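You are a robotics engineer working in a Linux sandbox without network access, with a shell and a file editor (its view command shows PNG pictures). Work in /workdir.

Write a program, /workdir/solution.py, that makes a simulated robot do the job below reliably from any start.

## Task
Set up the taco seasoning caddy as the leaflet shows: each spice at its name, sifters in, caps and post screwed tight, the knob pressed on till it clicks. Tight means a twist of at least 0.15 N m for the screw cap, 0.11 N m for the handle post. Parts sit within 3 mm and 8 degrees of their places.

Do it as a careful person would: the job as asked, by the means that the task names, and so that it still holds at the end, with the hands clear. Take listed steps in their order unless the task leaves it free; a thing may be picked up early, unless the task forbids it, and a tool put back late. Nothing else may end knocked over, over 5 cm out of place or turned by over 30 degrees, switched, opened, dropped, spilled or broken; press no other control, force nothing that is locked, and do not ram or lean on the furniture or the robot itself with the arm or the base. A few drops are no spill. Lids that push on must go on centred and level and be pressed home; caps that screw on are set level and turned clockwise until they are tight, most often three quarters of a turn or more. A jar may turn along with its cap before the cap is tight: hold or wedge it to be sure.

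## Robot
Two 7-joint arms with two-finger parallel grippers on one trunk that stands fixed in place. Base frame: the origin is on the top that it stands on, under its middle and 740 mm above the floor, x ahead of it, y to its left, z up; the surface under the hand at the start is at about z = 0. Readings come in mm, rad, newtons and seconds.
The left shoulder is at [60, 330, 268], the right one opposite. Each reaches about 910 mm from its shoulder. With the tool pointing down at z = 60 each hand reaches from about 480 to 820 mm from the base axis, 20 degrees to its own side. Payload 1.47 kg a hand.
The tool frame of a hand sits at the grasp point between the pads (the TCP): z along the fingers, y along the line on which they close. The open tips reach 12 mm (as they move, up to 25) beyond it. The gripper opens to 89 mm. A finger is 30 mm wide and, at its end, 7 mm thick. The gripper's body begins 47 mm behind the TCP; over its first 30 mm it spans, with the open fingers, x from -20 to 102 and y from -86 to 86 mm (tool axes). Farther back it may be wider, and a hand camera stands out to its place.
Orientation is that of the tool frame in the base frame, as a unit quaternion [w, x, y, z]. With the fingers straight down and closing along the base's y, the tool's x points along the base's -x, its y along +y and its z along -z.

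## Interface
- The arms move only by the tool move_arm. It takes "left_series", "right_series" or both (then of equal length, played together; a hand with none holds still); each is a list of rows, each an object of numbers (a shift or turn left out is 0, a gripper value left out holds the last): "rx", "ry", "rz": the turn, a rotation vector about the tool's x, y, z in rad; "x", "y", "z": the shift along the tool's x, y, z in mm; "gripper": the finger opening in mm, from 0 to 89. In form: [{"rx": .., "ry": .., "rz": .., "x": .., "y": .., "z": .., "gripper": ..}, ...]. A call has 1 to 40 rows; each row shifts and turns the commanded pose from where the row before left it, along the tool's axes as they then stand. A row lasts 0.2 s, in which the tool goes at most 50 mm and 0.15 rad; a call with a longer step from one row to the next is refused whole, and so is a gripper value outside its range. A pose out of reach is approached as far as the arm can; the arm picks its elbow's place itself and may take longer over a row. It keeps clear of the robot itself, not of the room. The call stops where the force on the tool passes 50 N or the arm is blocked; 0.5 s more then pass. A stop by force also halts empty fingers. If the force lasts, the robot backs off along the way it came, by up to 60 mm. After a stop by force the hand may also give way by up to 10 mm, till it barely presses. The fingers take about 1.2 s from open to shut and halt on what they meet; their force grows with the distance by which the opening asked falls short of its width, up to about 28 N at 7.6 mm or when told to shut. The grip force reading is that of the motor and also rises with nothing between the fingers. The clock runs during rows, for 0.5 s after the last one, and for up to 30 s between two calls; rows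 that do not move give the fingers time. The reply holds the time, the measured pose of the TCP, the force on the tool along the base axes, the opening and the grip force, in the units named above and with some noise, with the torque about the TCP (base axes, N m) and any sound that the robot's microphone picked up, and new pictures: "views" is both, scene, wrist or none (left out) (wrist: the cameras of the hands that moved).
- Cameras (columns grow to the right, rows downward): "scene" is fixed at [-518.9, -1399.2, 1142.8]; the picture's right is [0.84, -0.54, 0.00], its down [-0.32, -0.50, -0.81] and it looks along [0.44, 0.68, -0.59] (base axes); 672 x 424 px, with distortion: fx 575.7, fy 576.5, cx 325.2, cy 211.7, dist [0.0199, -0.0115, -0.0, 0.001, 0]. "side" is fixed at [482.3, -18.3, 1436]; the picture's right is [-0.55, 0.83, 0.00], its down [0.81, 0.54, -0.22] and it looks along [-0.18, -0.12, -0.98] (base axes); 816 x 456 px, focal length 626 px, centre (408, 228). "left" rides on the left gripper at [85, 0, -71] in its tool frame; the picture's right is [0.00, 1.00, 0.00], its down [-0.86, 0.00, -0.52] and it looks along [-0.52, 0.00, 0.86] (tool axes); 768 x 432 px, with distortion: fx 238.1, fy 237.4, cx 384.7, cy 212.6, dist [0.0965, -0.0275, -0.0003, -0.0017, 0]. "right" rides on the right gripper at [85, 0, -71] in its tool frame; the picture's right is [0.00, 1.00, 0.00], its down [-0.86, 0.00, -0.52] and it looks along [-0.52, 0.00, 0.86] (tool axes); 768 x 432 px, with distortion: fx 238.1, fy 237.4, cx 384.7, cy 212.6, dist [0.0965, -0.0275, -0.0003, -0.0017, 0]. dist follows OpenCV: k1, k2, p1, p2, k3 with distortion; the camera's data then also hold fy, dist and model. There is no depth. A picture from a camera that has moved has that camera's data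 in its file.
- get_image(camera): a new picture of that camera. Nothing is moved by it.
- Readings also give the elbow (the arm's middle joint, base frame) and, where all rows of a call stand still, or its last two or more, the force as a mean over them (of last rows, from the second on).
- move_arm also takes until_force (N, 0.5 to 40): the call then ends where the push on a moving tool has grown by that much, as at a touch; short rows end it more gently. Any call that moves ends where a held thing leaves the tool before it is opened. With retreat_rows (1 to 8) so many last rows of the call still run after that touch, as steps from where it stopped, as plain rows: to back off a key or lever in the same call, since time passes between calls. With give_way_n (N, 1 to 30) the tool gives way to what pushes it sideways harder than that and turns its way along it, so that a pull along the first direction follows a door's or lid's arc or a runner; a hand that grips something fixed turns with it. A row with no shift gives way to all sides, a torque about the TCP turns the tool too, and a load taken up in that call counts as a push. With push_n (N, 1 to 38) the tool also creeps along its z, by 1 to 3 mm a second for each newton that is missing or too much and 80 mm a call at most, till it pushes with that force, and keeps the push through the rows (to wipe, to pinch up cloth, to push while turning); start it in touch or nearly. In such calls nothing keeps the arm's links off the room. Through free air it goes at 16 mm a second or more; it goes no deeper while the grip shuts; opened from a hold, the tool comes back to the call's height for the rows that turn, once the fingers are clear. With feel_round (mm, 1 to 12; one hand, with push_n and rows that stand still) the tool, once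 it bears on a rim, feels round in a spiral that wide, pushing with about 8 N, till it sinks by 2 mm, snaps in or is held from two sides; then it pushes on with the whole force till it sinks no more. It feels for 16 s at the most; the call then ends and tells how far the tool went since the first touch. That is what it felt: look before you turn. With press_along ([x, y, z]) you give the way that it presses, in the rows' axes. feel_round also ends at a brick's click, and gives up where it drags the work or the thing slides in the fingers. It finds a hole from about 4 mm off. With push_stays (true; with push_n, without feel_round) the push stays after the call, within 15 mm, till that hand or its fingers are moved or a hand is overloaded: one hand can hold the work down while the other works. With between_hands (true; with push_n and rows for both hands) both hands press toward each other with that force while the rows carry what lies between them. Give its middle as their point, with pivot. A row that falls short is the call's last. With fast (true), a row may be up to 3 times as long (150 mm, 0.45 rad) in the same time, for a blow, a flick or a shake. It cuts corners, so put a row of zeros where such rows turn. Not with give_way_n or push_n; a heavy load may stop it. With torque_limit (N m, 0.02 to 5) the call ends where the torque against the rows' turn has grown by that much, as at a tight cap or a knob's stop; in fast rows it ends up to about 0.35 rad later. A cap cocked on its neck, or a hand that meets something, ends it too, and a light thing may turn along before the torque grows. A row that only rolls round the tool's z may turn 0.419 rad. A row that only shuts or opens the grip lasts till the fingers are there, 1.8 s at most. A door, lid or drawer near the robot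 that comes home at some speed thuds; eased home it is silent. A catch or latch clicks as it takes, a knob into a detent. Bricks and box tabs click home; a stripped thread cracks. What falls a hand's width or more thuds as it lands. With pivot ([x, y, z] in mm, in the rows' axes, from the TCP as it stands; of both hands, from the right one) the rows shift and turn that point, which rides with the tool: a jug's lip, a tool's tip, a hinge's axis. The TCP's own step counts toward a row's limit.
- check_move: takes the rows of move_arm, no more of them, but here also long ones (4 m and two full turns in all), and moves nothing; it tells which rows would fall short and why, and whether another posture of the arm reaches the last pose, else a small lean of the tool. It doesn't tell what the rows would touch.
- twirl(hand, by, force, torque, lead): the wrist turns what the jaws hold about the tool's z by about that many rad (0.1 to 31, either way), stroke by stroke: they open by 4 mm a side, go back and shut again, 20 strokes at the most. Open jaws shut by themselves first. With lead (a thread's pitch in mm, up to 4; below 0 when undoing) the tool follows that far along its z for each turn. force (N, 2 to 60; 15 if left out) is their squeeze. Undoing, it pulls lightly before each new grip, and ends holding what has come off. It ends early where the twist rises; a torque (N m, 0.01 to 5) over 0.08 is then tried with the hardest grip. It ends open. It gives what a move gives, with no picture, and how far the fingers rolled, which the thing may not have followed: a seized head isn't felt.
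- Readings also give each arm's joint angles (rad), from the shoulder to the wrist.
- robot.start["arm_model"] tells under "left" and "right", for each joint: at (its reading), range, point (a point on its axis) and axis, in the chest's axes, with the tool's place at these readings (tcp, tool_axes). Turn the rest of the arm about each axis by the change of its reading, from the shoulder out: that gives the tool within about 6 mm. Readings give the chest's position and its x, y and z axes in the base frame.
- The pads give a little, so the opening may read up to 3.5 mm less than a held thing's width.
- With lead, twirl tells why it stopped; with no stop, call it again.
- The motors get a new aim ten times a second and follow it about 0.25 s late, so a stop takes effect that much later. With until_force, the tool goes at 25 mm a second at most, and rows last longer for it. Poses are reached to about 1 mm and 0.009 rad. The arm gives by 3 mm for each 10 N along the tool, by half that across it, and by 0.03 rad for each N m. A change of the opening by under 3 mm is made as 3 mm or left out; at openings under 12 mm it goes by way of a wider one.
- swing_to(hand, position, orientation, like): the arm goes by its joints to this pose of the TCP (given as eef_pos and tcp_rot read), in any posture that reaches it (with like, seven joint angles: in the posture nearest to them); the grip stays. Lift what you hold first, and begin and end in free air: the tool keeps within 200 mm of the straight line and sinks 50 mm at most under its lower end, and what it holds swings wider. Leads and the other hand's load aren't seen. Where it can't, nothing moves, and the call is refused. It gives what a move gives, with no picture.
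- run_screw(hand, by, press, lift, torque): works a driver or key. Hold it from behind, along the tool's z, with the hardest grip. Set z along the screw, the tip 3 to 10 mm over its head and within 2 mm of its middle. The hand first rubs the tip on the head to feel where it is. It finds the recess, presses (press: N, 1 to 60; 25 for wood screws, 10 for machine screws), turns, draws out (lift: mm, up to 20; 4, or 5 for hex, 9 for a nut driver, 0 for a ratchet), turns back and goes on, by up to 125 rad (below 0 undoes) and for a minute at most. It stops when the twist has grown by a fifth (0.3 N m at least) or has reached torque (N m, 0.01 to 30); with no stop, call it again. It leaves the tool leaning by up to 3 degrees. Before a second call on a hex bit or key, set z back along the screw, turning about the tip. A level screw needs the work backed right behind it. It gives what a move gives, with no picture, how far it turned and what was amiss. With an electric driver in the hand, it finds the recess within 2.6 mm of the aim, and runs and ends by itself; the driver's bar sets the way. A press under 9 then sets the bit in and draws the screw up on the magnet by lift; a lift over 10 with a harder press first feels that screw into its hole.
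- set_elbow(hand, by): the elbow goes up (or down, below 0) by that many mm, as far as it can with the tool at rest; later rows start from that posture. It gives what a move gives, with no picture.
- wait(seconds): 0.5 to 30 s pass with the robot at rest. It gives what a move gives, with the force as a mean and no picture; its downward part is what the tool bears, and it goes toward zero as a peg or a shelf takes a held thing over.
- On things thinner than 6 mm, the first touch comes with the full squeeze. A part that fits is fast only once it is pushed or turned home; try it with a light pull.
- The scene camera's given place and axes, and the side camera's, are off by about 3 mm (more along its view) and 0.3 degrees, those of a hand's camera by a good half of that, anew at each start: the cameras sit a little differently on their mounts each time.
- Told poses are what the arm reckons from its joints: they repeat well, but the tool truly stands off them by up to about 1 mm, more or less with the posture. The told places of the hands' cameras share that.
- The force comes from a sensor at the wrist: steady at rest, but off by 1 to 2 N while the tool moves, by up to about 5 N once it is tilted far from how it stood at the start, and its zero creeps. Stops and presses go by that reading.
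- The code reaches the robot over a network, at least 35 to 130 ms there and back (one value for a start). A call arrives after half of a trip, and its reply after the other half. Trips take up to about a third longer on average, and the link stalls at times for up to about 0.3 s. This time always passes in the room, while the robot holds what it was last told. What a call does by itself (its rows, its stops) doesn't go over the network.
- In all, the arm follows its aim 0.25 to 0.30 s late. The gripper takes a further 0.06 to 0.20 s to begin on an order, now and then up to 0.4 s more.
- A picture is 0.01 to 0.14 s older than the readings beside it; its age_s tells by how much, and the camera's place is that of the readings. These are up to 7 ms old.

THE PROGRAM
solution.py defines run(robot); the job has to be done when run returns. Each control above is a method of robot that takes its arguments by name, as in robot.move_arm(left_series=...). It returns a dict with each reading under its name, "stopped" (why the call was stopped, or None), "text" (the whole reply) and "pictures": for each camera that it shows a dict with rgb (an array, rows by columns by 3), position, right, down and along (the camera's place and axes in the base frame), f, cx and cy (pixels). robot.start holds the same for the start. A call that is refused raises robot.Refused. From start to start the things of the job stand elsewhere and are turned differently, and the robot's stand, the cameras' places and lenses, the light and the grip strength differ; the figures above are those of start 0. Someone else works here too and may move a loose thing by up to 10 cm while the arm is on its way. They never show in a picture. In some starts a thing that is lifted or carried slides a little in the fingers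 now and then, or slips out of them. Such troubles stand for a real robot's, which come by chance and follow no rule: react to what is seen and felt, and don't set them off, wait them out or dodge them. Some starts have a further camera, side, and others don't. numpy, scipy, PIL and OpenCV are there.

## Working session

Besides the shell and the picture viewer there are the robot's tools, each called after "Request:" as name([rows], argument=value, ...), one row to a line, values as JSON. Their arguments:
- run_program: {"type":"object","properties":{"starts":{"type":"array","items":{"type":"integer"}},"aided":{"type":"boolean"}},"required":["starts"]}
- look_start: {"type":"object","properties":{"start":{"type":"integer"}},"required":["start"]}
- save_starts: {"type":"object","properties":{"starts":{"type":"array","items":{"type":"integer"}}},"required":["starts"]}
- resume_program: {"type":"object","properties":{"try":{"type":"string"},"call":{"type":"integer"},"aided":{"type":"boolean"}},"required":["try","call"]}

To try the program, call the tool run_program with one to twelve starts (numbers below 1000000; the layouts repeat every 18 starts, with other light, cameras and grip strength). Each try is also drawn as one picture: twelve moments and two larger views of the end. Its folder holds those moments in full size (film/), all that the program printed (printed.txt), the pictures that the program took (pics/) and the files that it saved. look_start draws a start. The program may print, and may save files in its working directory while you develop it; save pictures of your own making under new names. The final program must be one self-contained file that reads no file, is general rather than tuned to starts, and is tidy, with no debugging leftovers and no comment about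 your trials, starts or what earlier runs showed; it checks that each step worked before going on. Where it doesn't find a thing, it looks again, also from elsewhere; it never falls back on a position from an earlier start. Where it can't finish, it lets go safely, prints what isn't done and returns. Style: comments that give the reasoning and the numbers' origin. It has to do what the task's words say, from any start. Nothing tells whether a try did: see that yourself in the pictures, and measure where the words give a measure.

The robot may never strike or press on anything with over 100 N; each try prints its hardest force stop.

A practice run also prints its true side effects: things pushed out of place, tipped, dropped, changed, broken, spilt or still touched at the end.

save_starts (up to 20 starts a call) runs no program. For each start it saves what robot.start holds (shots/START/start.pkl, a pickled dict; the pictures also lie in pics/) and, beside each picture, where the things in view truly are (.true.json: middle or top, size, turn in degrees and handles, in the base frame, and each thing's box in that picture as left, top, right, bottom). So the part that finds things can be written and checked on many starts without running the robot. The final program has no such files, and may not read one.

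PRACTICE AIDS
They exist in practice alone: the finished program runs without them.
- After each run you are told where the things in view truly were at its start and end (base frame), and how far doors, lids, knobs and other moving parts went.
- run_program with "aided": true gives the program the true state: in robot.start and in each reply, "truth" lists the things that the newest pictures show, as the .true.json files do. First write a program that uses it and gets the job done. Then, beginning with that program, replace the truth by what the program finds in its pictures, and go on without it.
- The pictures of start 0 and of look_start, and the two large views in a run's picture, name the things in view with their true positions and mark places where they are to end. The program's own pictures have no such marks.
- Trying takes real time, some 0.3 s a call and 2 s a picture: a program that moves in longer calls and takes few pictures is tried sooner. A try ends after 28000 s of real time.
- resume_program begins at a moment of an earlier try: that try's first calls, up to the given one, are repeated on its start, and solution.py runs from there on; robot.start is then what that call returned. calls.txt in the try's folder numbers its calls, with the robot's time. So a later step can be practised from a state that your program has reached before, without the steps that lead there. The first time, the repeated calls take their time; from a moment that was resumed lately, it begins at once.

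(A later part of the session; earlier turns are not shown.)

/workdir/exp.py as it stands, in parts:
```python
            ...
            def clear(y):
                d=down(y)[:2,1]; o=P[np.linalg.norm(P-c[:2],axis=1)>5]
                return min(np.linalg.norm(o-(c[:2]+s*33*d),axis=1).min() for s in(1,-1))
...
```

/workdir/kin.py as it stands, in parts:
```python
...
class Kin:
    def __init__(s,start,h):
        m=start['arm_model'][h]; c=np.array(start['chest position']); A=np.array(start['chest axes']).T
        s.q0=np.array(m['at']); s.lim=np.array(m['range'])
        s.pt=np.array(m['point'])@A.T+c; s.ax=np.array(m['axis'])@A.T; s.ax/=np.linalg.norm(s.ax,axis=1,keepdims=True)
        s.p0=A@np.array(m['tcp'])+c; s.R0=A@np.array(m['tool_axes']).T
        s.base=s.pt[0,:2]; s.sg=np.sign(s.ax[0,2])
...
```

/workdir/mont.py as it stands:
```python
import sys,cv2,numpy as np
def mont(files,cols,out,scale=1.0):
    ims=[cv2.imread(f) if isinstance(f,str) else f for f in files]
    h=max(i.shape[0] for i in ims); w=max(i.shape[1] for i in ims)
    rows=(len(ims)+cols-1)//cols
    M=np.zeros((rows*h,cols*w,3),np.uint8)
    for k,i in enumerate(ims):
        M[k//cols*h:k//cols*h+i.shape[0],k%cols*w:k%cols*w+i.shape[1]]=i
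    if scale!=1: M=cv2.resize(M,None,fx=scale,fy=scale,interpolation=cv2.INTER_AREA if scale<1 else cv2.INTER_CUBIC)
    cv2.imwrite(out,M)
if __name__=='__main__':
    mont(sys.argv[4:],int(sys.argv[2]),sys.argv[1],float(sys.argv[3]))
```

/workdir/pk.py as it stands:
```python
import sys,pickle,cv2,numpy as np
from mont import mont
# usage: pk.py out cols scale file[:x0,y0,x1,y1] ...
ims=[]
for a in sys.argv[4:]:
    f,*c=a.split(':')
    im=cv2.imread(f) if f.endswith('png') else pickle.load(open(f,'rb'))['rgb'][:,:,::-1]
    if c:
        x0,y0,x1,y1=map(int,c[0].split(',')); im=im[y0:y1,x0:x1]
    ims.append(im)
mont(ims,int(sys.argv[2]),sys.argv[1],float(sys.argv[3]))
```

View /workdir/tmp/m.png

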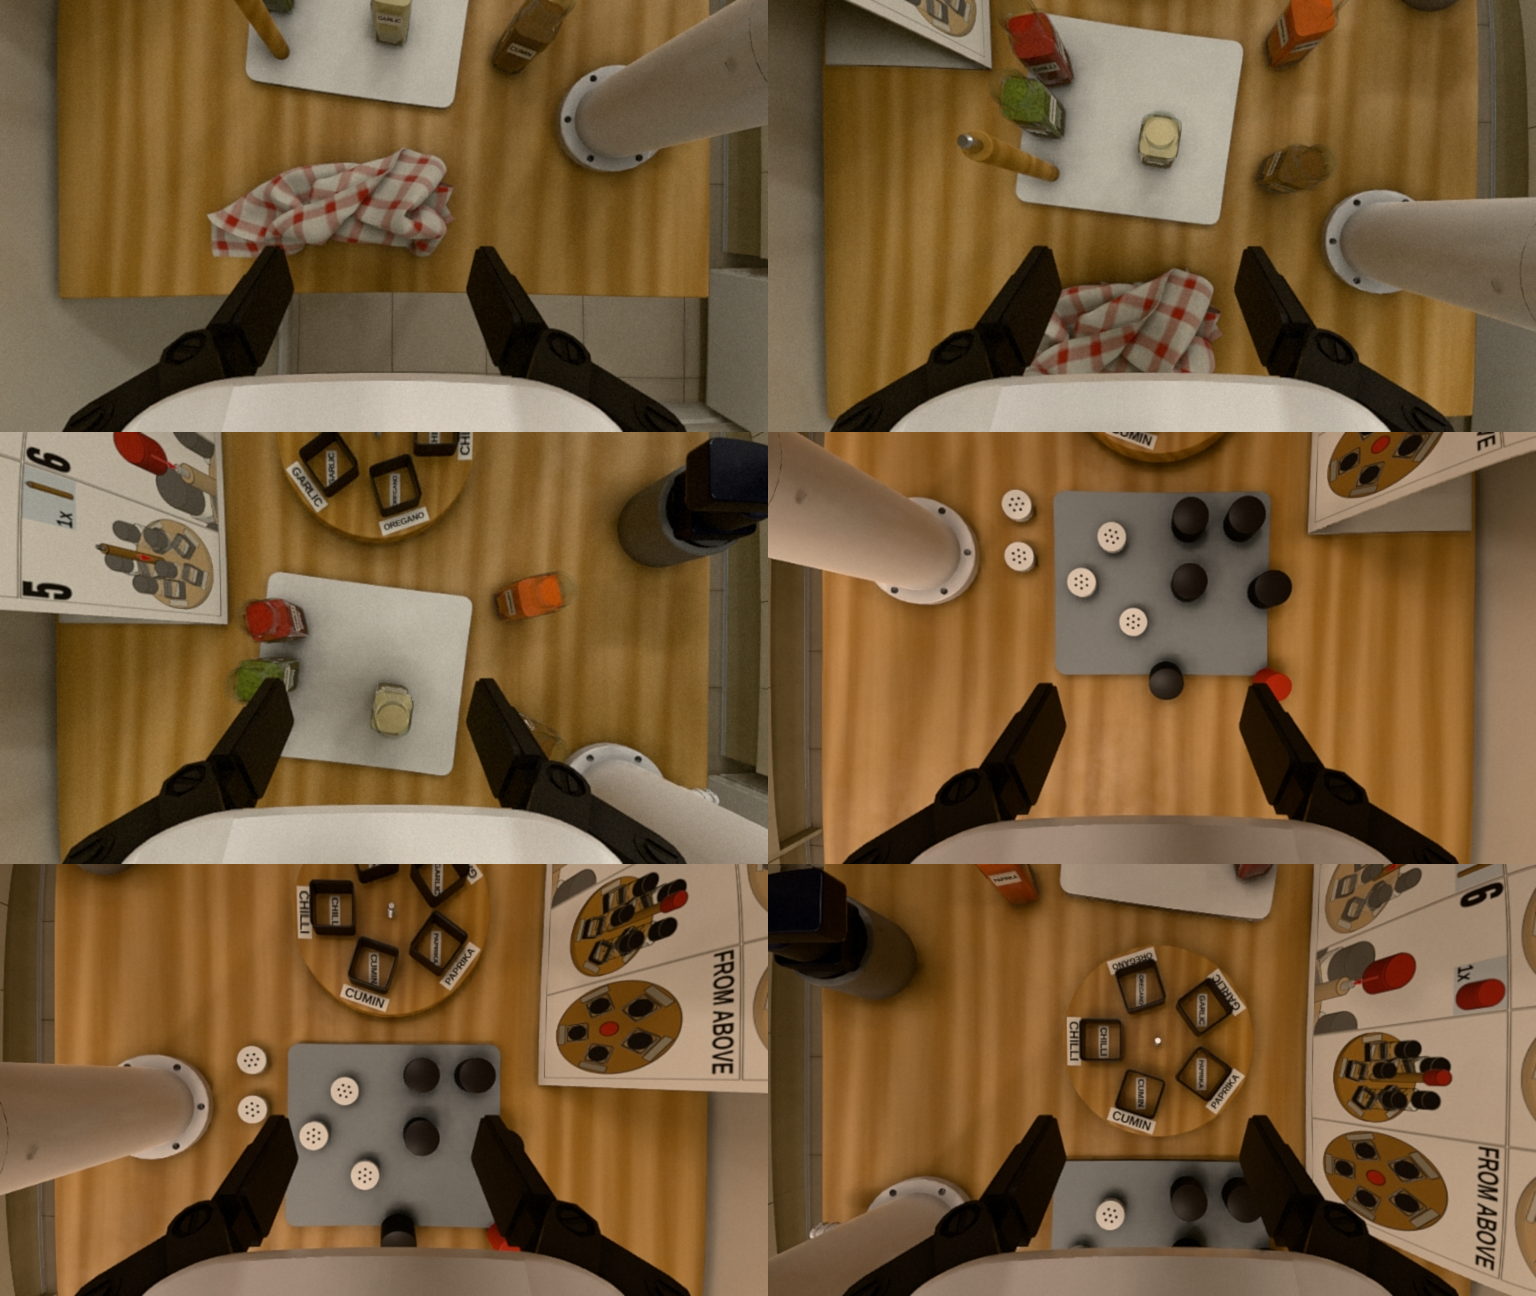

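```bash
cd /workdir && C=190,0,580,380; python3 pk.py tmp/m.png 5 0.8 runs/013_start103/left_G0_{0,1,2,3,5}.pkl:$C runs/013_start103/left_G1_{0,1,2,3,5}.pkl:$C runs/013_start103/right_G0_{0,1,2,3,5}.pkl:$C runs/013_start103/right_G3_{0,1,2,3,5}.pkl:$C;  python3 pk.py tmp/m1.png 4 1 runs/003_start6/{sifter,cap}_{under,side}.pkl:$C runs/006_start6/k_above{,2,3}.pkl:$C runs/006_start6/p_pre.pkl:$C; cat exp.py | head -80
```

```text
def run(robot):
    sys.stdout=open('log.txt','w')
    start=int(os.getcwd().split('start')[-1])
    b=Bot(robot); K={h:Kin(robot.start,h) for h in('left','right')}
    for h,sg in(('left',1),('right',-1)):
        b.go(h,[340,sg*450,280])
    T={}
    def to(h,p,R):
        p=np.array(p,float); q=K[h].ik(p,R); return b.swing(h,p,R,like=q)
    def shot(h,name):
        return b.pic(h,f'{h}_{name}')['truth']
    def rel(h,tt,name,tag):
        p,R=b.pose(h); c=[t for t in tt if t['name']==name]
        if not c: return print('REL',tag,name,'unseen')
        t=min(c,key=lambda t:np.linalg.norm(np.array(t['centre'])-p))
        print('REL',tag,name,(R.T@(np.array(t['centre'])-p)).round(1),'tilt',t['tilt'],'w',b.last[h+'_gripper_width'],'t',b.last['t'])
    for h,sg in(('left',1),('right',-1)):
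        things={}
        for k,y in enumerate((590,440,290,140,-10)):
            p,R=look([340,sg*y,0],310,-90*sg,90)
            to(h,p,R) if k==0 else b.go(h,p,R)
            for t in shot(h,f'A{k}'): things[tuple(t['centre'])]=t
        post=[t for t in robot.start['truth']+list(things.values()) if 'post' in t['name']][0]['centre']
        C=np.array([344 if post[0]>420 else 294,round((post[1]-340)/100)*100 if abs((post[1]-340)%100-50)>20 else post[1]-340.])
        az=np.degrees(np.arctan2(*(C-K[h].base)[::-1]))
        for k,d in enumerate((-135,-45,45,135)):
            a=np.radians(az+d); p=[*(C+25*np.array([np.cos(a),np.sin(a)])),175]
            to(h,p,down(az+d)); shot(h,f'K{k}')
        things=list(things.values())
        P=np.array([t['centre'][:2] for t in things])
        def ok(t):
            c=np.array(t['centre'][:2]); return t['tilt']<3 and np.linalg.norm(c-K[h].base)>215 and c[0]<C[0]+135
        cand=[t for t in things if ok(t)]
        if h=='left': cand=[t for t in cand if 'shaker' in t['name'] and np.hypot(*(np.array(t['centre'][:2])-post[:2]))>110]*2
        else: cand=[t for t in cand if 'cap' in t['name']][:3]+[t for t in cand if 'sifter' in t['name']][:2]
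        for n,t in enumerate(cand[:5]):
            c=np.array(t['centre'],float); az=np.degrees(np.arctan2(*(c[:2]-K[h].base)[::-1]))
            yaws=[t['yaw']+90*k for k in range(-6,7)] if h=='left' else list(range(-360,360,15))
            def clear(y):
                d=down(y)[:2,1]; o=P[np.linalg.norm(P-c[:2],axis=1)>5]
                return min(np.linalg.norm(o-(c[:2]+s*33*d),axis=1).min() for s in(1,-1))
            yaw=max([y for y in yaws if abs(y-az)<125],key=lambda y:min(clear(y),55)+0.01*abs(y-az)); R=down(yaw)
            if clear(yaw)<42: continue
            zg=t['foot_top_z'][0]+{'s':62,'c':31,'i':32.5}['s' if h=='left' else t['name'][6] if 'cap' in t['name'] else 'i']
            g=np.array([*c[:2],zg]); w=t['size'][0]+14
            b.go(h,[*b.pose(h)[0][:2],200]); to(h,[*(c[:2]-50*R[:2,0]+60*R[:2,1]),190],R); shot(h,f'G{n}_0')
            b.go(h,g+[0,0,70],grip=w); tt=shot(h,f'G{n}_1')
            if not any(u['name']==t['name'] and np.linalg.norm(np.array(u['centre'])-c)<4 for u in tt):
                print('MOVED',t['name'],t['centre'],[u['centre'] for u in tt if u['name']==t['name']]); continue
            b.go(h,g); rel(h,shot(h,f'G{n}_2'),t['name'],'open'); b.grip(h,0); rel(h,shot(h,f'G{n}_3'),t['name'],'shut')
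            if b.last[h+'_gripper_width']<10: b.grip(h,w); b.go(h,g+[0,0,100]); print('MISSED'); continue
            hi=230 if h=='left' else 160; dest=np.array([*(C+[0,sg*66]),hi])
            for k,p in enumerate(([*c[:2],hi],dest,[*c[:2],hi],g+[0,0,8])):
                b.go(h,p,step=30)
                if b.last['stopped']:
                    print('DROP',t['name'],k,b.last['stopped'],b.last[h+'_eef_pos'],b.last['t']); b.wait(h,1); print('  ->',[(u['centre'],u['tilt']) for u in shot(h,f'D{n}') if u['name']==t['name']]); break
                rel(h,shot(h,f'G{n}_{4+k}'),t['name'],f'leg{k}')
            else: b.go(h,g-[0,0,4],step=3,until_force=3)
            b.grip(h,w); b.go(h,[*b.pose(h)[0][:2],200])
        b.go(h,[*b.pose(h)[0][:2],220]); b.grip(h,89); to(h,[300,sg*560,280],down(sg*30))
```

View /workdir/tmp/m.png

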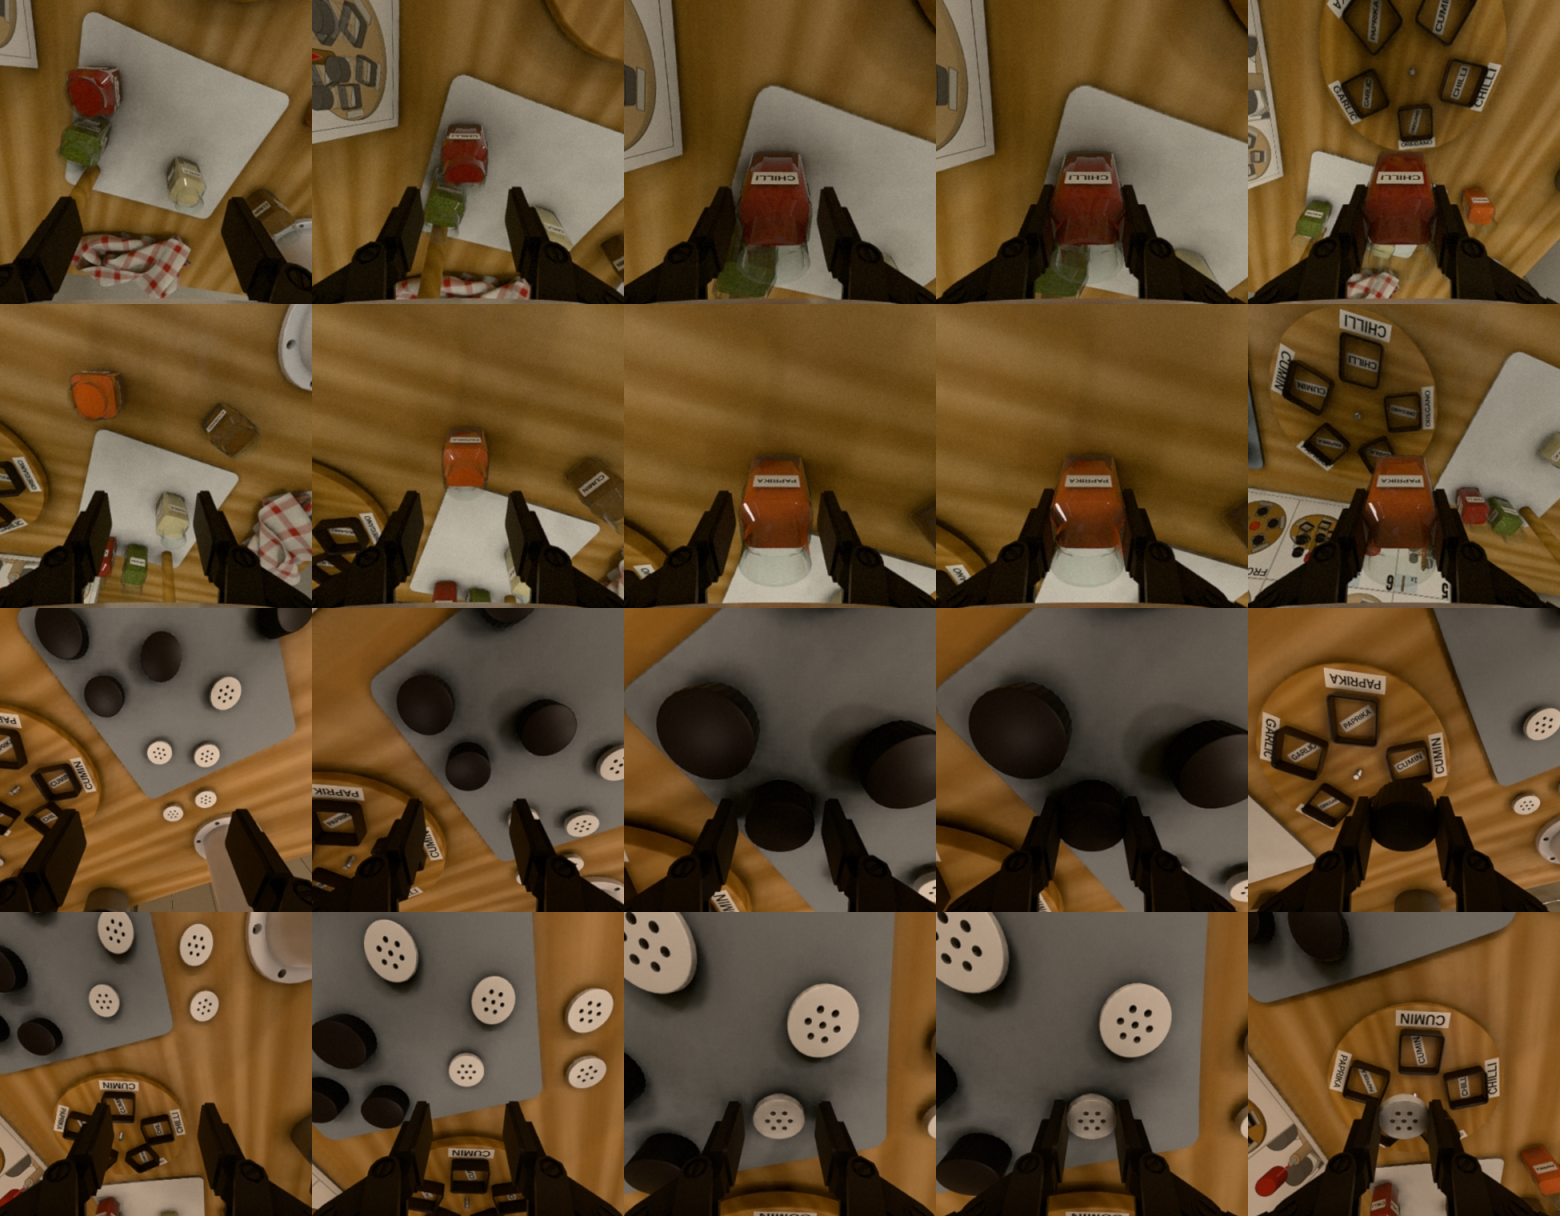

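View /workdir/tmp/m1.png

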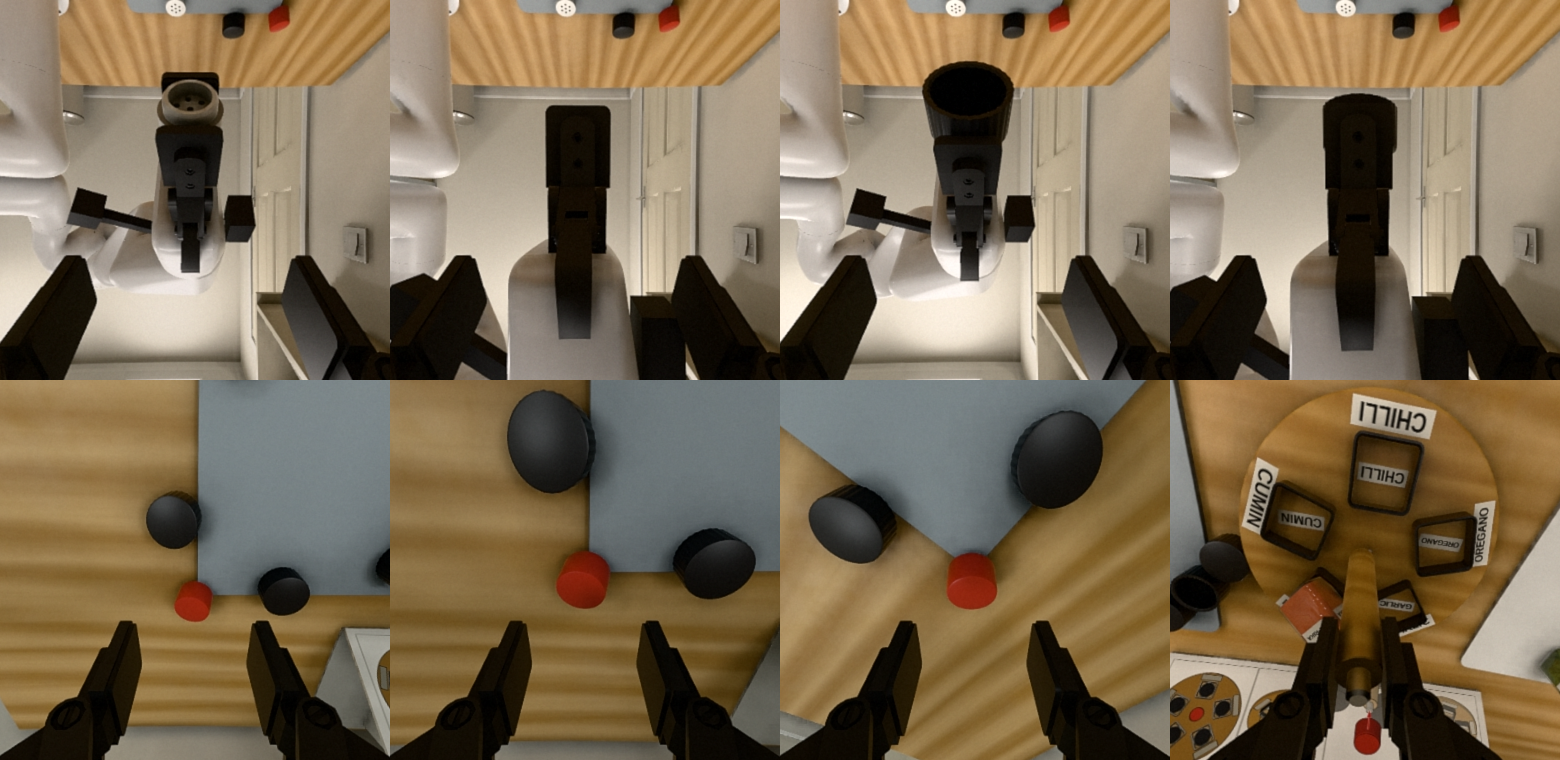

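```bash
cd /workdir
cat > src/00_head.py <<'E'
"""Sets up the taco seasoning caddy.

Lengths are in mm, angles in rad (unless written in degrees), forces in N, all in the base frame.
"""
import itertools

import cv2
import numpy as np
from scipy.optimize import linear_sum_assignment
from scipy.spatial.transform import Rotation

UP = np.array([0.0, 0.0, 1.0])
DEG = np.pi / 180


# ---------------------------------------------------------------- geometry

def turn(vector):
    """The rotation matrix (or stack of them) for a rotation vector."""
    return Rotation.from_rotvec(np.array(vector, float)).as_matrix()


def turn_vector(matrix):
    return Rotation.from_matrix(matrix).as_rotvec()


def about_z(angle):
    return turn(np.multiply.outer(angle, UP))


def norm(v):
    return np.linalg.norm(v, axis=-1)


def unit(v):
    return v / np.maximum(norm(v), 1e-9)[..., None]


def wrap(angle):
    return (angle + np.pi) % (2 * np.pi) - np.pi


def bearing(v):
    return np.arctan2(v[1], v[0])


def pose(p=(0, 0, 0), R=np.eye(3)):
    """A 4 x 4 pose."""
    T = np.eye(4)
    T[:3, :3], T[:3, 3] = R, p
    return T


def apply(T, points):
    return np.asarray(points) @ T[:3, :3].T + T[:3, 3]


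def shifted(T, by):
    return pose(T[:3, 3] + by, T[:3, :3])


def tilt(T):
    """The angle between a pose's z and the vertical."""
    return np.arccos(np.clip(T[2, 2], -1, 1))


def grid(*axes):
    return np.stack(np.meshgrid(*axes, indexing='ij'), -1).reshape(-1, len(axes))


def circle(radius, n=24, centre=(0, 0)):
    a = np.arange(n) * 2 * np.pi / n
    return radius * np.c_[np.cos(a), np.sin(a)] + centre


def oblong(half_x, half_y, radius=0.0, n=1):
    """A counter-clockwise rectangle; each corner is rounded with n straight pieces."""
    corners = []
    for k, (sx, sy) in enumerate(((1, 1), (-1, 1), (-1, -1), (1, -1))):
        a = (k + np.linspace(0, 1, n + 1 if radius else 1)) * np.pi / 2
        corners.append(np.c_[sx * (half_x - radius) + radius * np.cos(a), sy * (half_y - radius) + radius * np.sin(a)])
    return np.vstack(corners)


def at_height(outline, z):
    return np.c_[outline, np.full(len(outline), z)]

E
cat > src/10_edges.py <<'E'

# ---------------------------------------------------------------- edge models
# A model is a table with a row for each short piece of edge: its middle (0:3), its direction times
# its length (3:6), the normals of the faces to its left (6:9) and right (9:12), and then how it
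# looks: weight and contrast as an outline (12, 13) and as an inner edge (14, 15). Contrast is +1
# where the thing (or the left face) is the darker side, -1 where it is the lighter, 0 if unknown.

def pieces(start, end, left, right, looks, spacing):
    rows = []
    for a, b, l, r in zip(*np.broadcast_arrays(start, end, left, right)):
        n = max(1, round(norm(b - a) / spacing))
        rows += [np.r_[a + (b - a) * (i + 0.5) / n, (b - a) / n, l, r, looks] for i in range(n)]
    return np.array(rows)


def prism(outline, bottom, top, tone=0, weights=(1, 1, 1), inner=(0, 0, 0), spacing=7):
    """The edges of an upright prism; weights and inner go with its (bottom rim, sides, top rim)."""
    low, high = at_height(outline, bottom), at_height(outline, top)
    out = np.cross(unit(np.roll(low, -1, 0) - low), UP)
    ends = ((low, np.roll(low, -1, 0), out, -UP), (low, high, np.roll(out, 1, 0), out),
            (high, np.roll(high, -1, 0), UP, out))
    return np.vstack([pieces(*e, (w, tone, i, 0), spacing) for e, w, i in zip(ends, weights, inner) if w or i])


def marking(outline, z, tone, weight=1.0, spacing=7):
    """The border of a darker (+1) or lighter (-1) patch on a face that looks up."""
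    p = at_height(outline, z)
    return pieces(p, np.roll(p, -1, 0), UP, UP, (0, 0, weight, tone), spacing)


def placed(model, T):
    rows = model.copy()
    rows[:, :12] = (model[:, :12].reshape(-1, 3) @ T[:3, :3].T).reshape(-1, 12)
    rows[:, :3] += T[:3, 3]
    return rows

E
cat > src/20_shot.py <<'E'

# ---------------------------------------------------------------- pictures and model fitting

def sample(image, uv):
    """Bilinear look-up at any array of pixel positions; zero outside the picture."""
    flat = np.float32(uv).reshape(-1, 2)
    rows = -(-len(flat) // 1024)
    padded = np.resize(flat, (rows, 1024, 2)) if rows > 1 else flat[None]
    out = cv2.remap(image, padded, None, cv2.INTER_LINEAR)
    return out.reshape(-1, *image.shape[2:])[:len(flat)].reshape(*uv.shape[:-1], *image.shape[2:])


def finger_reach(opening):
    """How far the tips stand beyond the TCP: 12 mm when open, more as their 55 mm links swing in."""
    return np.sqrt(55.0 ** 2 - (opening / 2 - 9.0) ** 2) - 30.0


class Camera:
    """What is learnt about one hand camera: how it really sits on its mount, and its colour cast."""

    def __init__(self):
        self.mount = np.eye(4)
        self.wood = None


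class Shot:
    """One undistorted picture of a hand camera, with its edge maps."""

    def __init__(self, picture, camera, tool, opening):
        self.camera, self.tool = camera, tool
        self.f = np.array([picture['f'], picture.get('fy', picture['f'])], np.float32)
        self.centre = np.array([picture['cx'], picture['cy']], np.float32)
        K = np.array([[self.f[0], 0, self.centre[0]], [0, self.f[1], self.centre[1]], [0, 0, 1.0]])
        size = picture['rgb'].shape[1::-1]
        maps = cv2.initUndistortRectifyMap(K, np.array(picture.get('dist', [0] * 5), float), None, K, size, cv2.CV_32FC1)
        self.rgb = cv2.remap(picture['rgb'], *maps, cv2.INTER_CUBIC, borderMode=cv2.BORDER_REPLICATE)
        R = Rotation.from_matrix([picture['right'], picture['down'], picture['along']]).as_matrix()
        self.told = pose(-R @ np.array(picture['position'], float), R)
        self.levels = self.edge_maps()
        self.clear = self.beside_gripper(opening) & (maps[0] > 2) & (maps[0] < size[0] - 3) \
            & (maps[1] > 2) & (maps[1] < size[1] - 3)
        self.hide([])

    @property
    def view(self):
        """Takes base coordinates to camera coordinates."""
        return self.camera.mount @ self.told

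    @property
    def eye(self):
        return np.linalg.inv(self.view)[:3, 3]

    def pixels(self, points):
        q = apply(self.view, points)
        return q[..., :2] / np.maximum(q[..., 2:], 1) * self.f + self.centre

    def edge_maps(self):
        """Per pixel: the brightness gradient, and the colour gradient with its angle doubled (which
        drops its sign). Both are divided by their neighbourhood's strongest, so that faint and strong
        edges count alike whatever the exposure. Three coarser levels serve the wide searches."""
        smooth = cv2.GaussianBlur(np.float32(self.rgb), (0, 0), 0.8)
        # Shadows change brightness and not hue, so the two hue channels count more.
        mixed = cv2.transform(smooth, np.array([[0.33, 0.34, 0.33], [0.7, -0.7, 0], [0.3, 0.3, -0.6]]))
        gx, gy = (cv2.Sobel(mixed, -1, dx, 1 - dx, scale=0.125) for dx in (1, 0))
        total = np.ones((1, 3))
        cos2, sin2 = cv2.transform(gx * gx - gy * gy, total), cv2.transform(2 * gx * gy, total)
        strength = np.sqrt(cv2.magnitude(cos2, sin2)) + 1e-3
        # The floor is the grain and the wood's figure: 0.8 grey levels a pixel, plus 2.5 %.
        scale = cv2.blur(cv2.dilate(strength, np.ones((5, 5))) + 0.025 * mixed[..., 0], (3, 3)) + 0.8
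        level = cv2.merge([gx[..., 0] / scale, gy[..., 0] / scale, cos2 / strength / scale, sin2 / strength / scale])
        levels = [np.int16(level * 1000)]
        for _ in range(3):
            level = cv2.pyrDown(level)
            # Thin edges fade as they spread; the gain brings them back to full strength.
            levels.append(np.int16(level * 1000 * 1.5 ** len(levels)))
        return levels

    def beside_gripper(self, opening):
        mask = np.ones(self.rgb.shape[:2], np.uint8)
        half, tip = opening / 2, finger_reach(opening)
        finger = grid((-16, 16), (half - 0.5, half + 13), (tip + 1, tip - 50))
        links = grid((-17, 17), (half + 3, half + 26), (tip - 38, tip - 50))
        links = np.vstack([links, grid((-20, 20), (30, 62 + half / 2), (-50,))])
        body = grid((-20, 36), (-62, 62), (-47, -62))
        for points in (finger, finger * (1, -1, 1), links, links * (1, -1, 1), body):
            self.fill(mask, apply(self.tool, points), 0)
        return cv2.erode(mask, np.ones((5, 5))) > 0

    def fill(self, image, points, value):
        uv = np.int32(np.clip(self.pixels(points), -4000, 4000).round())
        cv2.fillConvexPoly(image, cv2.convexHull(uv), value)

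    def hide(self, hulls):
        """Notes how far one can see at each pixel, given the corner points of things in the way."""
        depth = np.full(self.clear.shape, 5000, np.int16)
        far = [apply(self.view, h)[:, 2] for h in hulls]
        for i in np.argsort([-z.mean() for z in far]):
            if far[i].min() > 10:
                self.fill(depth, hulls[i], int(far[i].mean()))
        self.depth = depth * self.clear

    def sees(self, uv, depth):
        h, w = self.depth.shape
        u, v = np.clip(uv[..., 0], 0, w - 1).astype(int), np.clip(uv[..., 1], 0, h - 1).astype(int)
        return (depth > 20) & (depth < self.depth[v, u])

    def project(self, model, T):
        """The model's pieces for a stack of model-to-camera poses: pixel, normal, weight, contrast."""
        model, R, t = np.float32(model), np.float32(T[:, :3, :3]), np.float32(T[:, None, :3, 3])
        eye = -(t @ R)[:, 0]
        left, right = (eye @ n.T > (n * model[:, :3]).sum(1) for n in (model[:, 6:9], model[:, 9:12]))
        q, d = model[:, :3] @ R.transpose(0, 2, 1) + t, model[:, 3:6] @ R.transpose(0, 2, 1)
        z = np.maximum(q[..., 2:], 1)
        uv = q[..., :2] / z
        along = (d[..., :2] - uv * d[..., 2:]) * (self.f / z)
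        length = np.hypot(along[..., 0], along[..., 1]) + 1e-6
        normal = np.stack([-along[..., 1] / length, along[..., 0] / length], -1)
        uv = uv * self.f + self.centre
        both = left & right
        weight = ((left ^ right) * model[:, 12] + both * model[:, 14]) * length * self.sees(uv, z[..., 0])
        return uv, normal, weight, (np.float32(left) - right) * model[:, 13] + both * model[:, 15]

    def response(self, uv, normal, contrast, level=0):
        """How well the picture shows such an edge there, from -1 to 1."""
        m = sample(self.levels[level], uv / 2 ** level) * np.float32(0.001)
        nx, ny = normal[..., 0], normal[..., 1]
        return np.where(contrast != 0, contrast * (m[..., 0] * nx + m[..., 1] * ny),
                        m[..., 2] * (nx * nx - ny * ny) + m[..., 3] * 2 * nx * ny)


def support(model, poses, shots, level=0):
    """For each pose, the mean response along the model's visible edges, and their length in pixels."""
    total, length = np.zeros(len(poses)), np.zeros(len(poses))
    for shot in shots:
        T = shot.view @ poses
        near = np.flatnonzero(shot.in_field(poses[:, :3, 3], norm(model[:, :3]).max()))
        for i in np.array_split(near, len(near) // 600 + 1) if len(near) else []:
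            uv, normal, weight, contrast = shot.project(model, T[i])
            total[i] += (weight * shot.response(uv, normal, contrast, level)).sum(1)
            length[i] += weight.sum(1)
    # 30 pixels of doubt keep a pose of which hardly anything shows from scoring well.
    return total / (length + 30), length


def in_field(self, points, radius):
    q = apply(self.view, points)
    return (np.abs(q[..., :2]) < q[..., 2:] * self.centre / self.f + 1.5 * radius).all(-1)


Shot.in_field = in_field


def fit(model, T, shots, spread, reaches=(4, 3, 2, 1.5, 1, 1), pivot=0.0, axes=np.eye(3)):
    """Pulls the model onto the nearest edges in the shots, by Gauss-Newton steps.

    spread says how far the pose may be off: 3 shifts, 3 turns (along the given axes, about the
    point at the height pivot on the model's z), and optionally 6 more for the camera's mount.
    A zero holds that freedom fast. reaches are the search ranges of the rounds, in pixels.
    Returns the pose and the change of the mount."""
    spread = np.r_[spread, np.zeros(12 - len(spread))]
    free = np.eye(12)[spread > 0] * spread[spread > 0, None]
    centre = apply(T, (0, 0, pivot))

    def poses(x):
        d = x @ free
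        moves, mounts = np.tile(np.eye(4), (2, len(d), 1, 1))
        moves[:, :3, :3], mounts[:, :3, :3] = turn(d[:, 3:6] @ axes.T), turn(d[:, 9:])
        moves[:, :3, 3], mounts[:, :3, 3] = centre - moves[:, :3, :3] @ centre + d[:, :3] @ axes.T, d[:, 6:9]
        return moves @ T, mounts

    x, nudge = np.zeros(len(free)), 0.02
    for reach in reaches:
        things, mounts = poses(x + nudge * np.eye(len(x) + 1, len(x), -1))
        offsets = np.float32(np.linspace(-1, 1, 17) * (1.5 * reach + 0.5))
        H, g = np.eye(len(x)), -x
        for shot in shots:
            uv, normal, weight, contrast = shot.project(model, mounts @ shot.view @ things)
            on = weight[0] > 0
            if not on.any():
                continue
            uv, normal, weight, contrast = uv[:, on], normal[0, on], weight[0, on], contrast[0, on]
            J = ((uv[1:] - uv[0]) * normal).sum(-1).T / nudge
            profile = shot.response(uv[0, :, None] + offsets[:, None] * normal[:, None], normal[:, None], contrast[:, None])
            rows = np.arange(len(profile))
            k = np.clip((profile * np.exp(-0.3 * (offsets / reach) ** 2)).argmax(1), 1, len(offsets) - 2)
            a, b, c = profile[rows, k - 1], profile[rows, k], profile[rows, k + 1]
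            miss = offsets[k] + (offsets[1] - offsets[0]) * np.clip((c - a) / np.maximum(4 * b - 2 * a - 2 * c, 1e-3), -1, 1)
            # One independent measure for each 10 pixels of clear edge, good to half the reach.
            w = 0.4 * weight * np.maximum(b - 0.1, 0) / (reach ** 2 + 2 * miss ** 2)
            H, g = H + J.T @ (J * w[:, None]), g + J.T @ (w * miss)
        x = x + np.linalg.solve(H, g)
    things, mounts = poses(x[None])
    return things[0], mounts[0]

E
cat > build.sh <<'E'
#!/bin/bash
cd /workdir; cat src/[0-9]*.py > sol.py
E
chmod +x build.sh; ./build.sh
cat > tl.py <<'E'
# offline test helpers
import pickle, glob, time, sys
from sol import *
from mont import mont
RUNS=sorted(glob.glob('/workdir/runs/013_start*'))
def tool_of(st,h):
    q=st[h+'_tcp_rot']; return pose(st[h+'_eef_pos'],Rotation.from_quat([*q[1:],q[0]]).as_matrix())
def load(f,cam=None,h=None):
    p=pickle.load(open(f,'rb')); st=p['state']
    if h is None: h=min(('left','right'),key=lambda h:norm(np.array(st[h+'_eef_pos'])-p['position']))
    s=Shot(p,cam or Camera(),tool_of(st,h),st[h+'_gripper_width']); s.truth=p.get('truth'); s.state=st; s.name=f
    return s
def draw(shot,items,scale=3,box=None,mask=False):
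    im=cv2.resize(shot.rgb[:,:,::-1],None,fx=scale,fy=scale,interpolation=cv2.INTER_CUBIC)
    im=np.uint8(255*(im/255.)**0.7)
    if mask:
        m=cv2.resize(np.uint8(shot.depth<5000),None,fx=scale,fy=scale,interpolation=cv2.INTER_NEAREST)
        im[cv2.morphologyEx(m,cv2.MORPH_GRADIENT,np.ones((2,2)))>0]=(255,0,255)
    for model,T in items:
        uv,n,w,c=shot.project(model,(shot.view@T)[None]); r=shot.response(uv,n,c)[0]
        for p,ww,rr in zip(uv[0],w[0],r):
            if ww>0: cv2.circle(im,tuple((((p+.5)*scale-.5)*16).astype(int)),20,(0,255,0) if rr>0.3 else (255,0,0) if rr>0 else (0,0,255),-1,cv2.LINE_AA,4)
    if box is not None:
        c,r=box; u,v=(shot.pixels(c)*scale).astype(int); r=int(r*scale*238/apply(shot.view,c)[2])
        im=cv2.getRectSubPix(im,(2*r,2*r),(float(u),float(v)))
    return im
E
cat > t0.py <<'E'
from tl import *
t=time.time()
S=[load(f'runs/013_start103/{n}.pkl') for n in ('left_A2','left_G0_3','right_G3_3','right_G0_1')]; print(time.time()-t)
ims=[draw(s,[],1,mask=True) for s in S]
for s in S[:2]:
    m=s.levels[0]/1000.; ims.append(np.uint8(np.clip(np.hypot(m[...,2],m[...,3]),0,1)*255)[...,None].repeat(3,2))
mont(ims,2,'tmp/m.png')
E
python3 t0.py
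```

```text
0.06439566612243652
```

View /workdir/tmp/m.png

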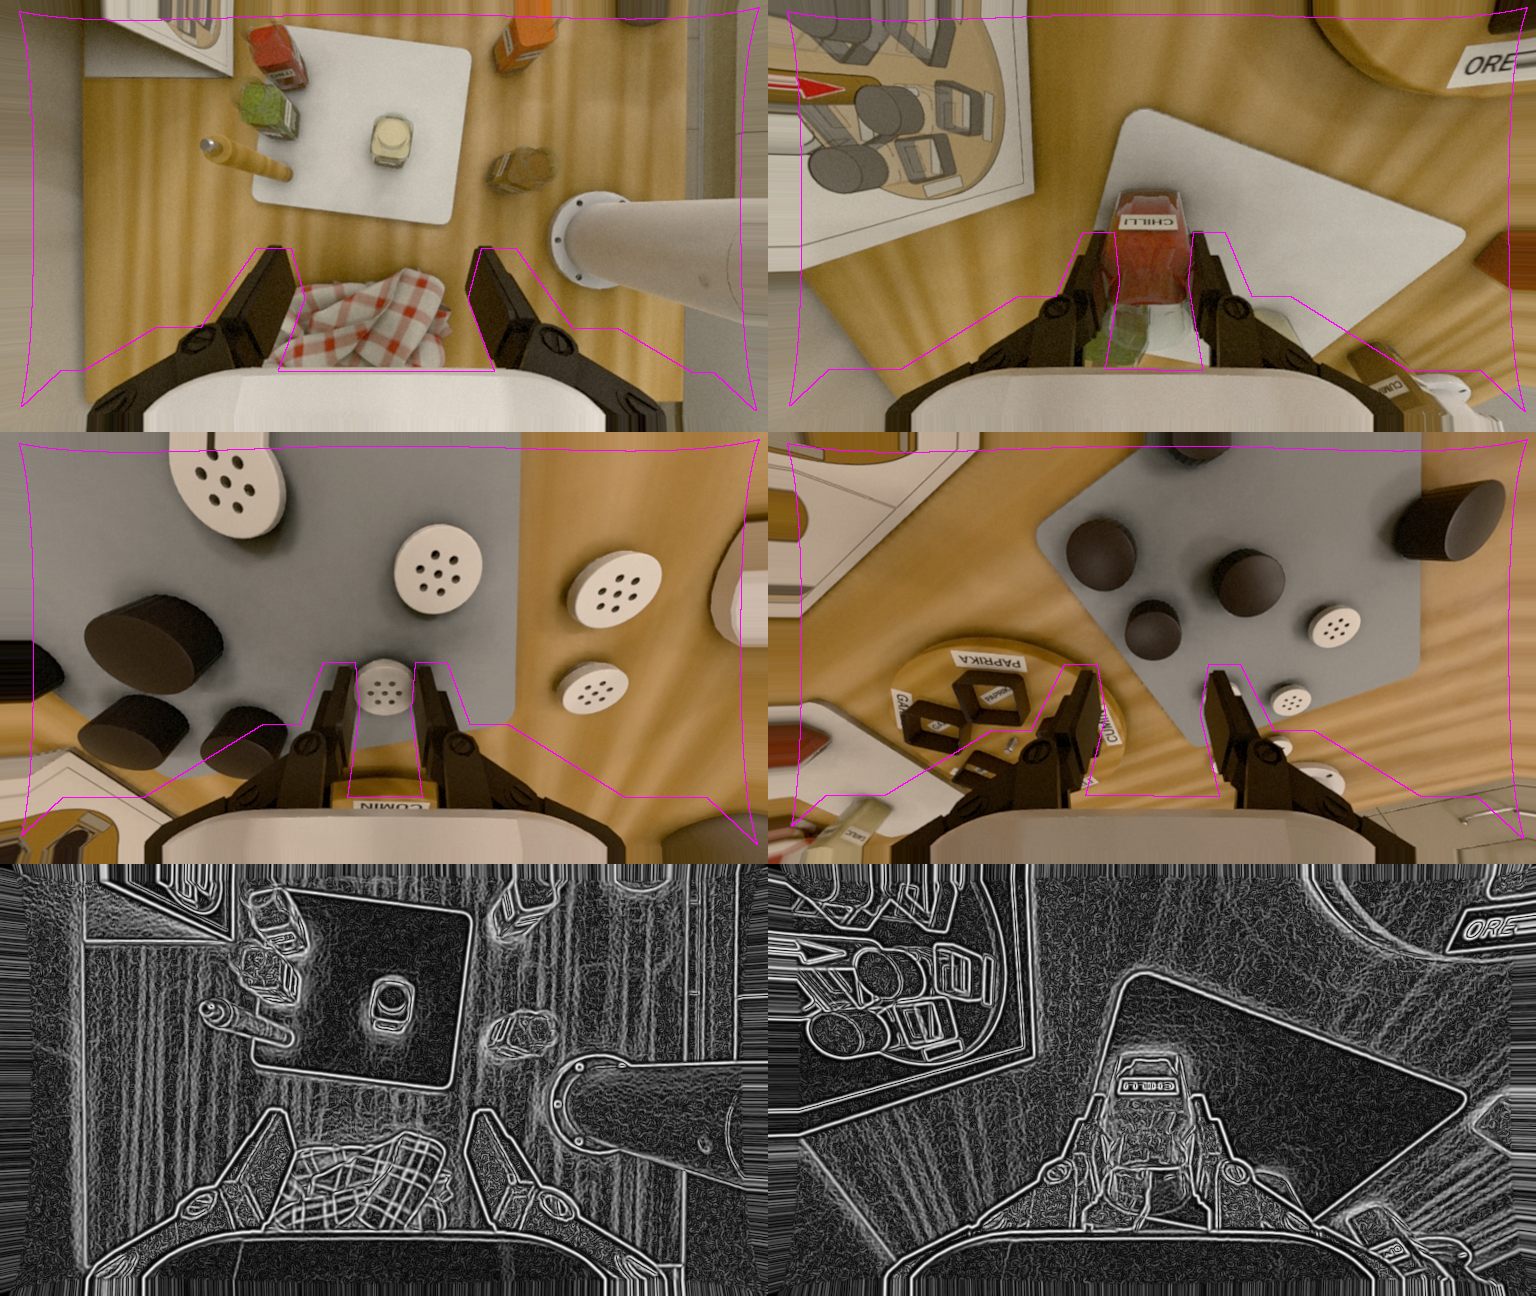

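```bash
cd /workdir && sed -i 's/links = grid((-17, 17), (half + 3, half + 26), (tip - 38, tip - 50))/links = grid((-13, 13), (half + 5, half + 26), (tip - 36, tip - 50))/; s/grid((-20, 20), (30, 62 + half \/ 2), (-50,))/grid((-15, 15), (30, 58 + half \/ 2), (-50,))/; s/cv2.erode(mask, np.ones((5, 5)))/cv2.erode(mask, np.ones((9, 5)))/' src/20_shot.py && ./build.sh && cat > t1.py <<'E'
from tl import *
POCKETS=[pose(R=about_z(k*72*DEG))@pose((66,0,0)) for k in range(5)]
frame=np.vstack([prism(oblong(24.8,24.8,6.5,2),22,38,1,(1,0,1),spacing=12),prism(oblong(21.8,21.8,4,2)[::-1],22,38,1,(1,0,1),spacing=12)])
CAD=np.vstack([placed(frame,T) for T in POCKETS]); print(len(CAD))
out={};ims=[]
for run in RUNS:
  for h in('left','right'):
    cam=Camera(); A=[load(f'{run}/{h}_A{k}.pkl',cam,h) for k in range(5)]; K=[load(f'{run}/{h}_K{k}.pkl',cam,h) for k in range(4)]
    t=time.time()
    g=grid(np.arange(220,500,12),np.arange(-330,330,12),np.arange(0,72,12)*DEG)
    P=np.tile(np.eye(4),(len(g),1,1)); P[:,:2,3]=g[:,:2]; P[:,:3,:3]=about_z(g[:,2])
    s,l=support(CAD[::3],P,A[2:],2)
    o=np.argsort(-s)[:6]
    c=[fit(CAD,P[i],A,(8,8,0,0,0,.1),(6,4,3,2))[0] for i in o]; s2,_=support(CAD,np.array(c),A)
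    T=c[s2.argmax()]; t1=time.time()-t
    T,M=fit(CAD,T,A[2:]+K,(3,3,1,0,0,.03,1.7,1.7,1.7,.004,.004,.004),(5,4,3,2,1.5,1,1,1)); cam.mount=M
    print(run[-3:],h,s[o[:2]].round(2),s2.max().round(2),T[:3,3].round(2),(bearing(T[:,0])/DEG%72).round(2),M[:3,3].round(1),(turn_vector(M[:3,:3])/DEG).round(2),support(CAD,T[None],K)[0].round(2),round(t1,1),round(time.time()-t-t1,2))
    out[run[-3:],h]=(M,T)
    if run[-3:] in('103','116') and h=='right':
        T0=pose(T[:3,3]); g=grid(np.arange(130,-130,-.35),np.arange(130,-130,-.35),[22.]); n=int(len(g)**.5)
        for s in K[:2]: ims.append(sample(s.rgb,s.pixels(apply(T0,g))).reshape(n,n,3)[...,::-1])
pickle.dump(out,open('tmp/cal.pkl','wb'))
mont(ims,2,'tmp/m.png')
E
python3 t1.py
```

```text
400
102 left [0.25 0.24] 0.23 [ 403.75 -298.55   -1.57] 39.47 [-0.2 -2.2 -0. ] [-0.12  0.08 -0.07] [0.03] 0.2 0.02
102 right [0.23 0.23] 0.56 [ 3.4504e+02 -5.0790e+01  2.7000e-01] 35.98 [-1.  -0.2 -1.6] [0.14 0.02 0.23] [0.62] 0.2 0.03
103 left [0.38 0.3 ] 0.47 [346.23 -99.77  -1.11] 36.06 [-1.9 -2.6  5.1] [ 0.29 -0.14  0.08] [0.55] 0.2 0.03
103 right [0.2  0.19] 0.37 [ 3.4547e+02 -9.9960e+01  1.1000e-01] 36.01 [-0.4 -0.9  5.4] [-0.02  0.07 -0.02] [0.59] 0.2 0.03
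104 left [0.31 0.23] 0.57 [295.24 -50.68  -0.36] 36.03 [-2.6 -0.2  2.5] [ 0.02 -0.03 -0.22] [0.59] 0.2 0.03
104 right [0.33 0.19] 0.55 [294.56 -50.19   0.62] 36.07 [-0.2 -0.5  2.8] [ 0.13 -0.12  0.07] [0.63] 0.2 0.03
105 left [0.23 0.23] 0.57 [3.4465e+02 2.0047e+02 2.0000e-01] 36.07 [-0.  -0.6 -0.3] [-0.01 -0.2  -0.07] [0.59] 0.2 0.03
105 right [0.34 0.32] 0.53 [ 3.4585e+02  1.9969e+02 -2.5000e-01] 35.99 [-0.1 -0.4  1.4] [-0.12 -0.02 -0.27] [0.61] 0.2 0.03
106 left [0.38 0.32] 0.32 [ 3.4955e+02 -3.1835e+02  8.0000e-02] 49.5 [-1.4 -1.7 -0.5] [0.03 0.12 0.14] [0.04] 0.2 0.02
106 right [0.3  0.27] 0.6 [ 3.4517e+02 -9.6000e-01 -3.2000e-01] 35.87 [-1.3 -0.3 -0.8] [-0.11  0.15 -0.01] [0.61] 0.2 0.03
107 left [0.36 0.28] 0.36 [ 3.6479e+02 -3.1815e+02 -3.4000e-01] 71.0 [ 0.1 -0.6 -0.2] [ 0.12 -0.13 -0.06] [0.03] 0.2 0.02
107 right [0.31 0.25] 0.26 [392.62 305.13   0.57] 39.09 [ 1.2 -0.7  0.1] [-0.09 -0.08 -0.21] [0.01] 0.2 0.02
116 left [0.32 0.3 ] 0.21 [ 3.3786e+02 -3.1443e+02 -2.1000e-01] 25.87 [ 0.5  0.6 -0.8] [0.06 0.22 0.1 ] [0.] 0.2 0.02
116 right [0.34 0.23] 0.6 [ 3.4436e+02 -9.9340e+01  2.9000e-01] 36.15 [ 0.1  0.9 -0.1] [-0.01 -0.13  0.13] [0.63] 0.2 0.03
117 left [0.34 0.31] 0.43 [ 3.9814e+02 -3.1670e+02  1.6000e-01] 36.72 [-0.2 -0.3 -0.9] [ 0.01  0.06 -0.09] [0.05] 0.2 0.02
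117 right [0.3  0.25] 0.42 [ 3.4521e+02  2.9000e-01 -4.1000e-01] 36.08 [-0.8  0.5  4.4] [-0.02  0.12 -0.12] [0.62] 0.2 0.03
118 left [0.29 0.26] 0.22 [ 3.9095e+02 -3.3760e+02  2.1000e-01] 23.29 [0.7 0.3 0.1] [ 0.07  0.13 -0.04] [0.15] 0.2 0.02
118 right [0.26 0.24] 0.56 [ 3.4520e+02  1.0037e+02 -7.0000e-02] 35.88 [1.2 1.  2. ] [ 0.13  0.09 -0.34] [0.61] 0.2 0.03
119 left [0.33 0.32] 0.24 [ 327.16 -316.46   -0.62] 20.28 [0.2 0.6 2.9] [0.17 0.18 0.17] [0.01] 0.2 0.02
119 right [0.22 0.22] 0.46 [345.56 -99.5   -0.63] 36.04 [-0.2 -1.6  2.7] [-0.15 -0.01  0.03] [0.62] 0.2 0.03
120 left [0.27 0.26] 0.58 [ 3.452e+02 -5.030e+01  2.000e-02] 36.15 [ 0.8  0.4 -0.1] [0.1  0.01 0.24] [0.53] 0.2 0.03
120 right [0.2  0.18] 0.29 [2.2385e+02 3.2572e+02 1.0000e-01] 37.02 [-0.4 -0.6 -0.1] [-0.03  0.03  0.14] [0.02] 0.2 0.02
132 left [0.28 0.27] 0.51 [346.28  -1.46  -0.37] 35.91 [ 1.  -0.7 -3.4] [-0.11 -0.34 -0.47] [0.54] 0.2 0.03
132 right [0.37 0.29] 0.59 [345.7    0.5    0.77] 35.95 [0.5 0.5 1.2] [-0.15  0.13  0.11] [0.6] 0.2 0.03
```

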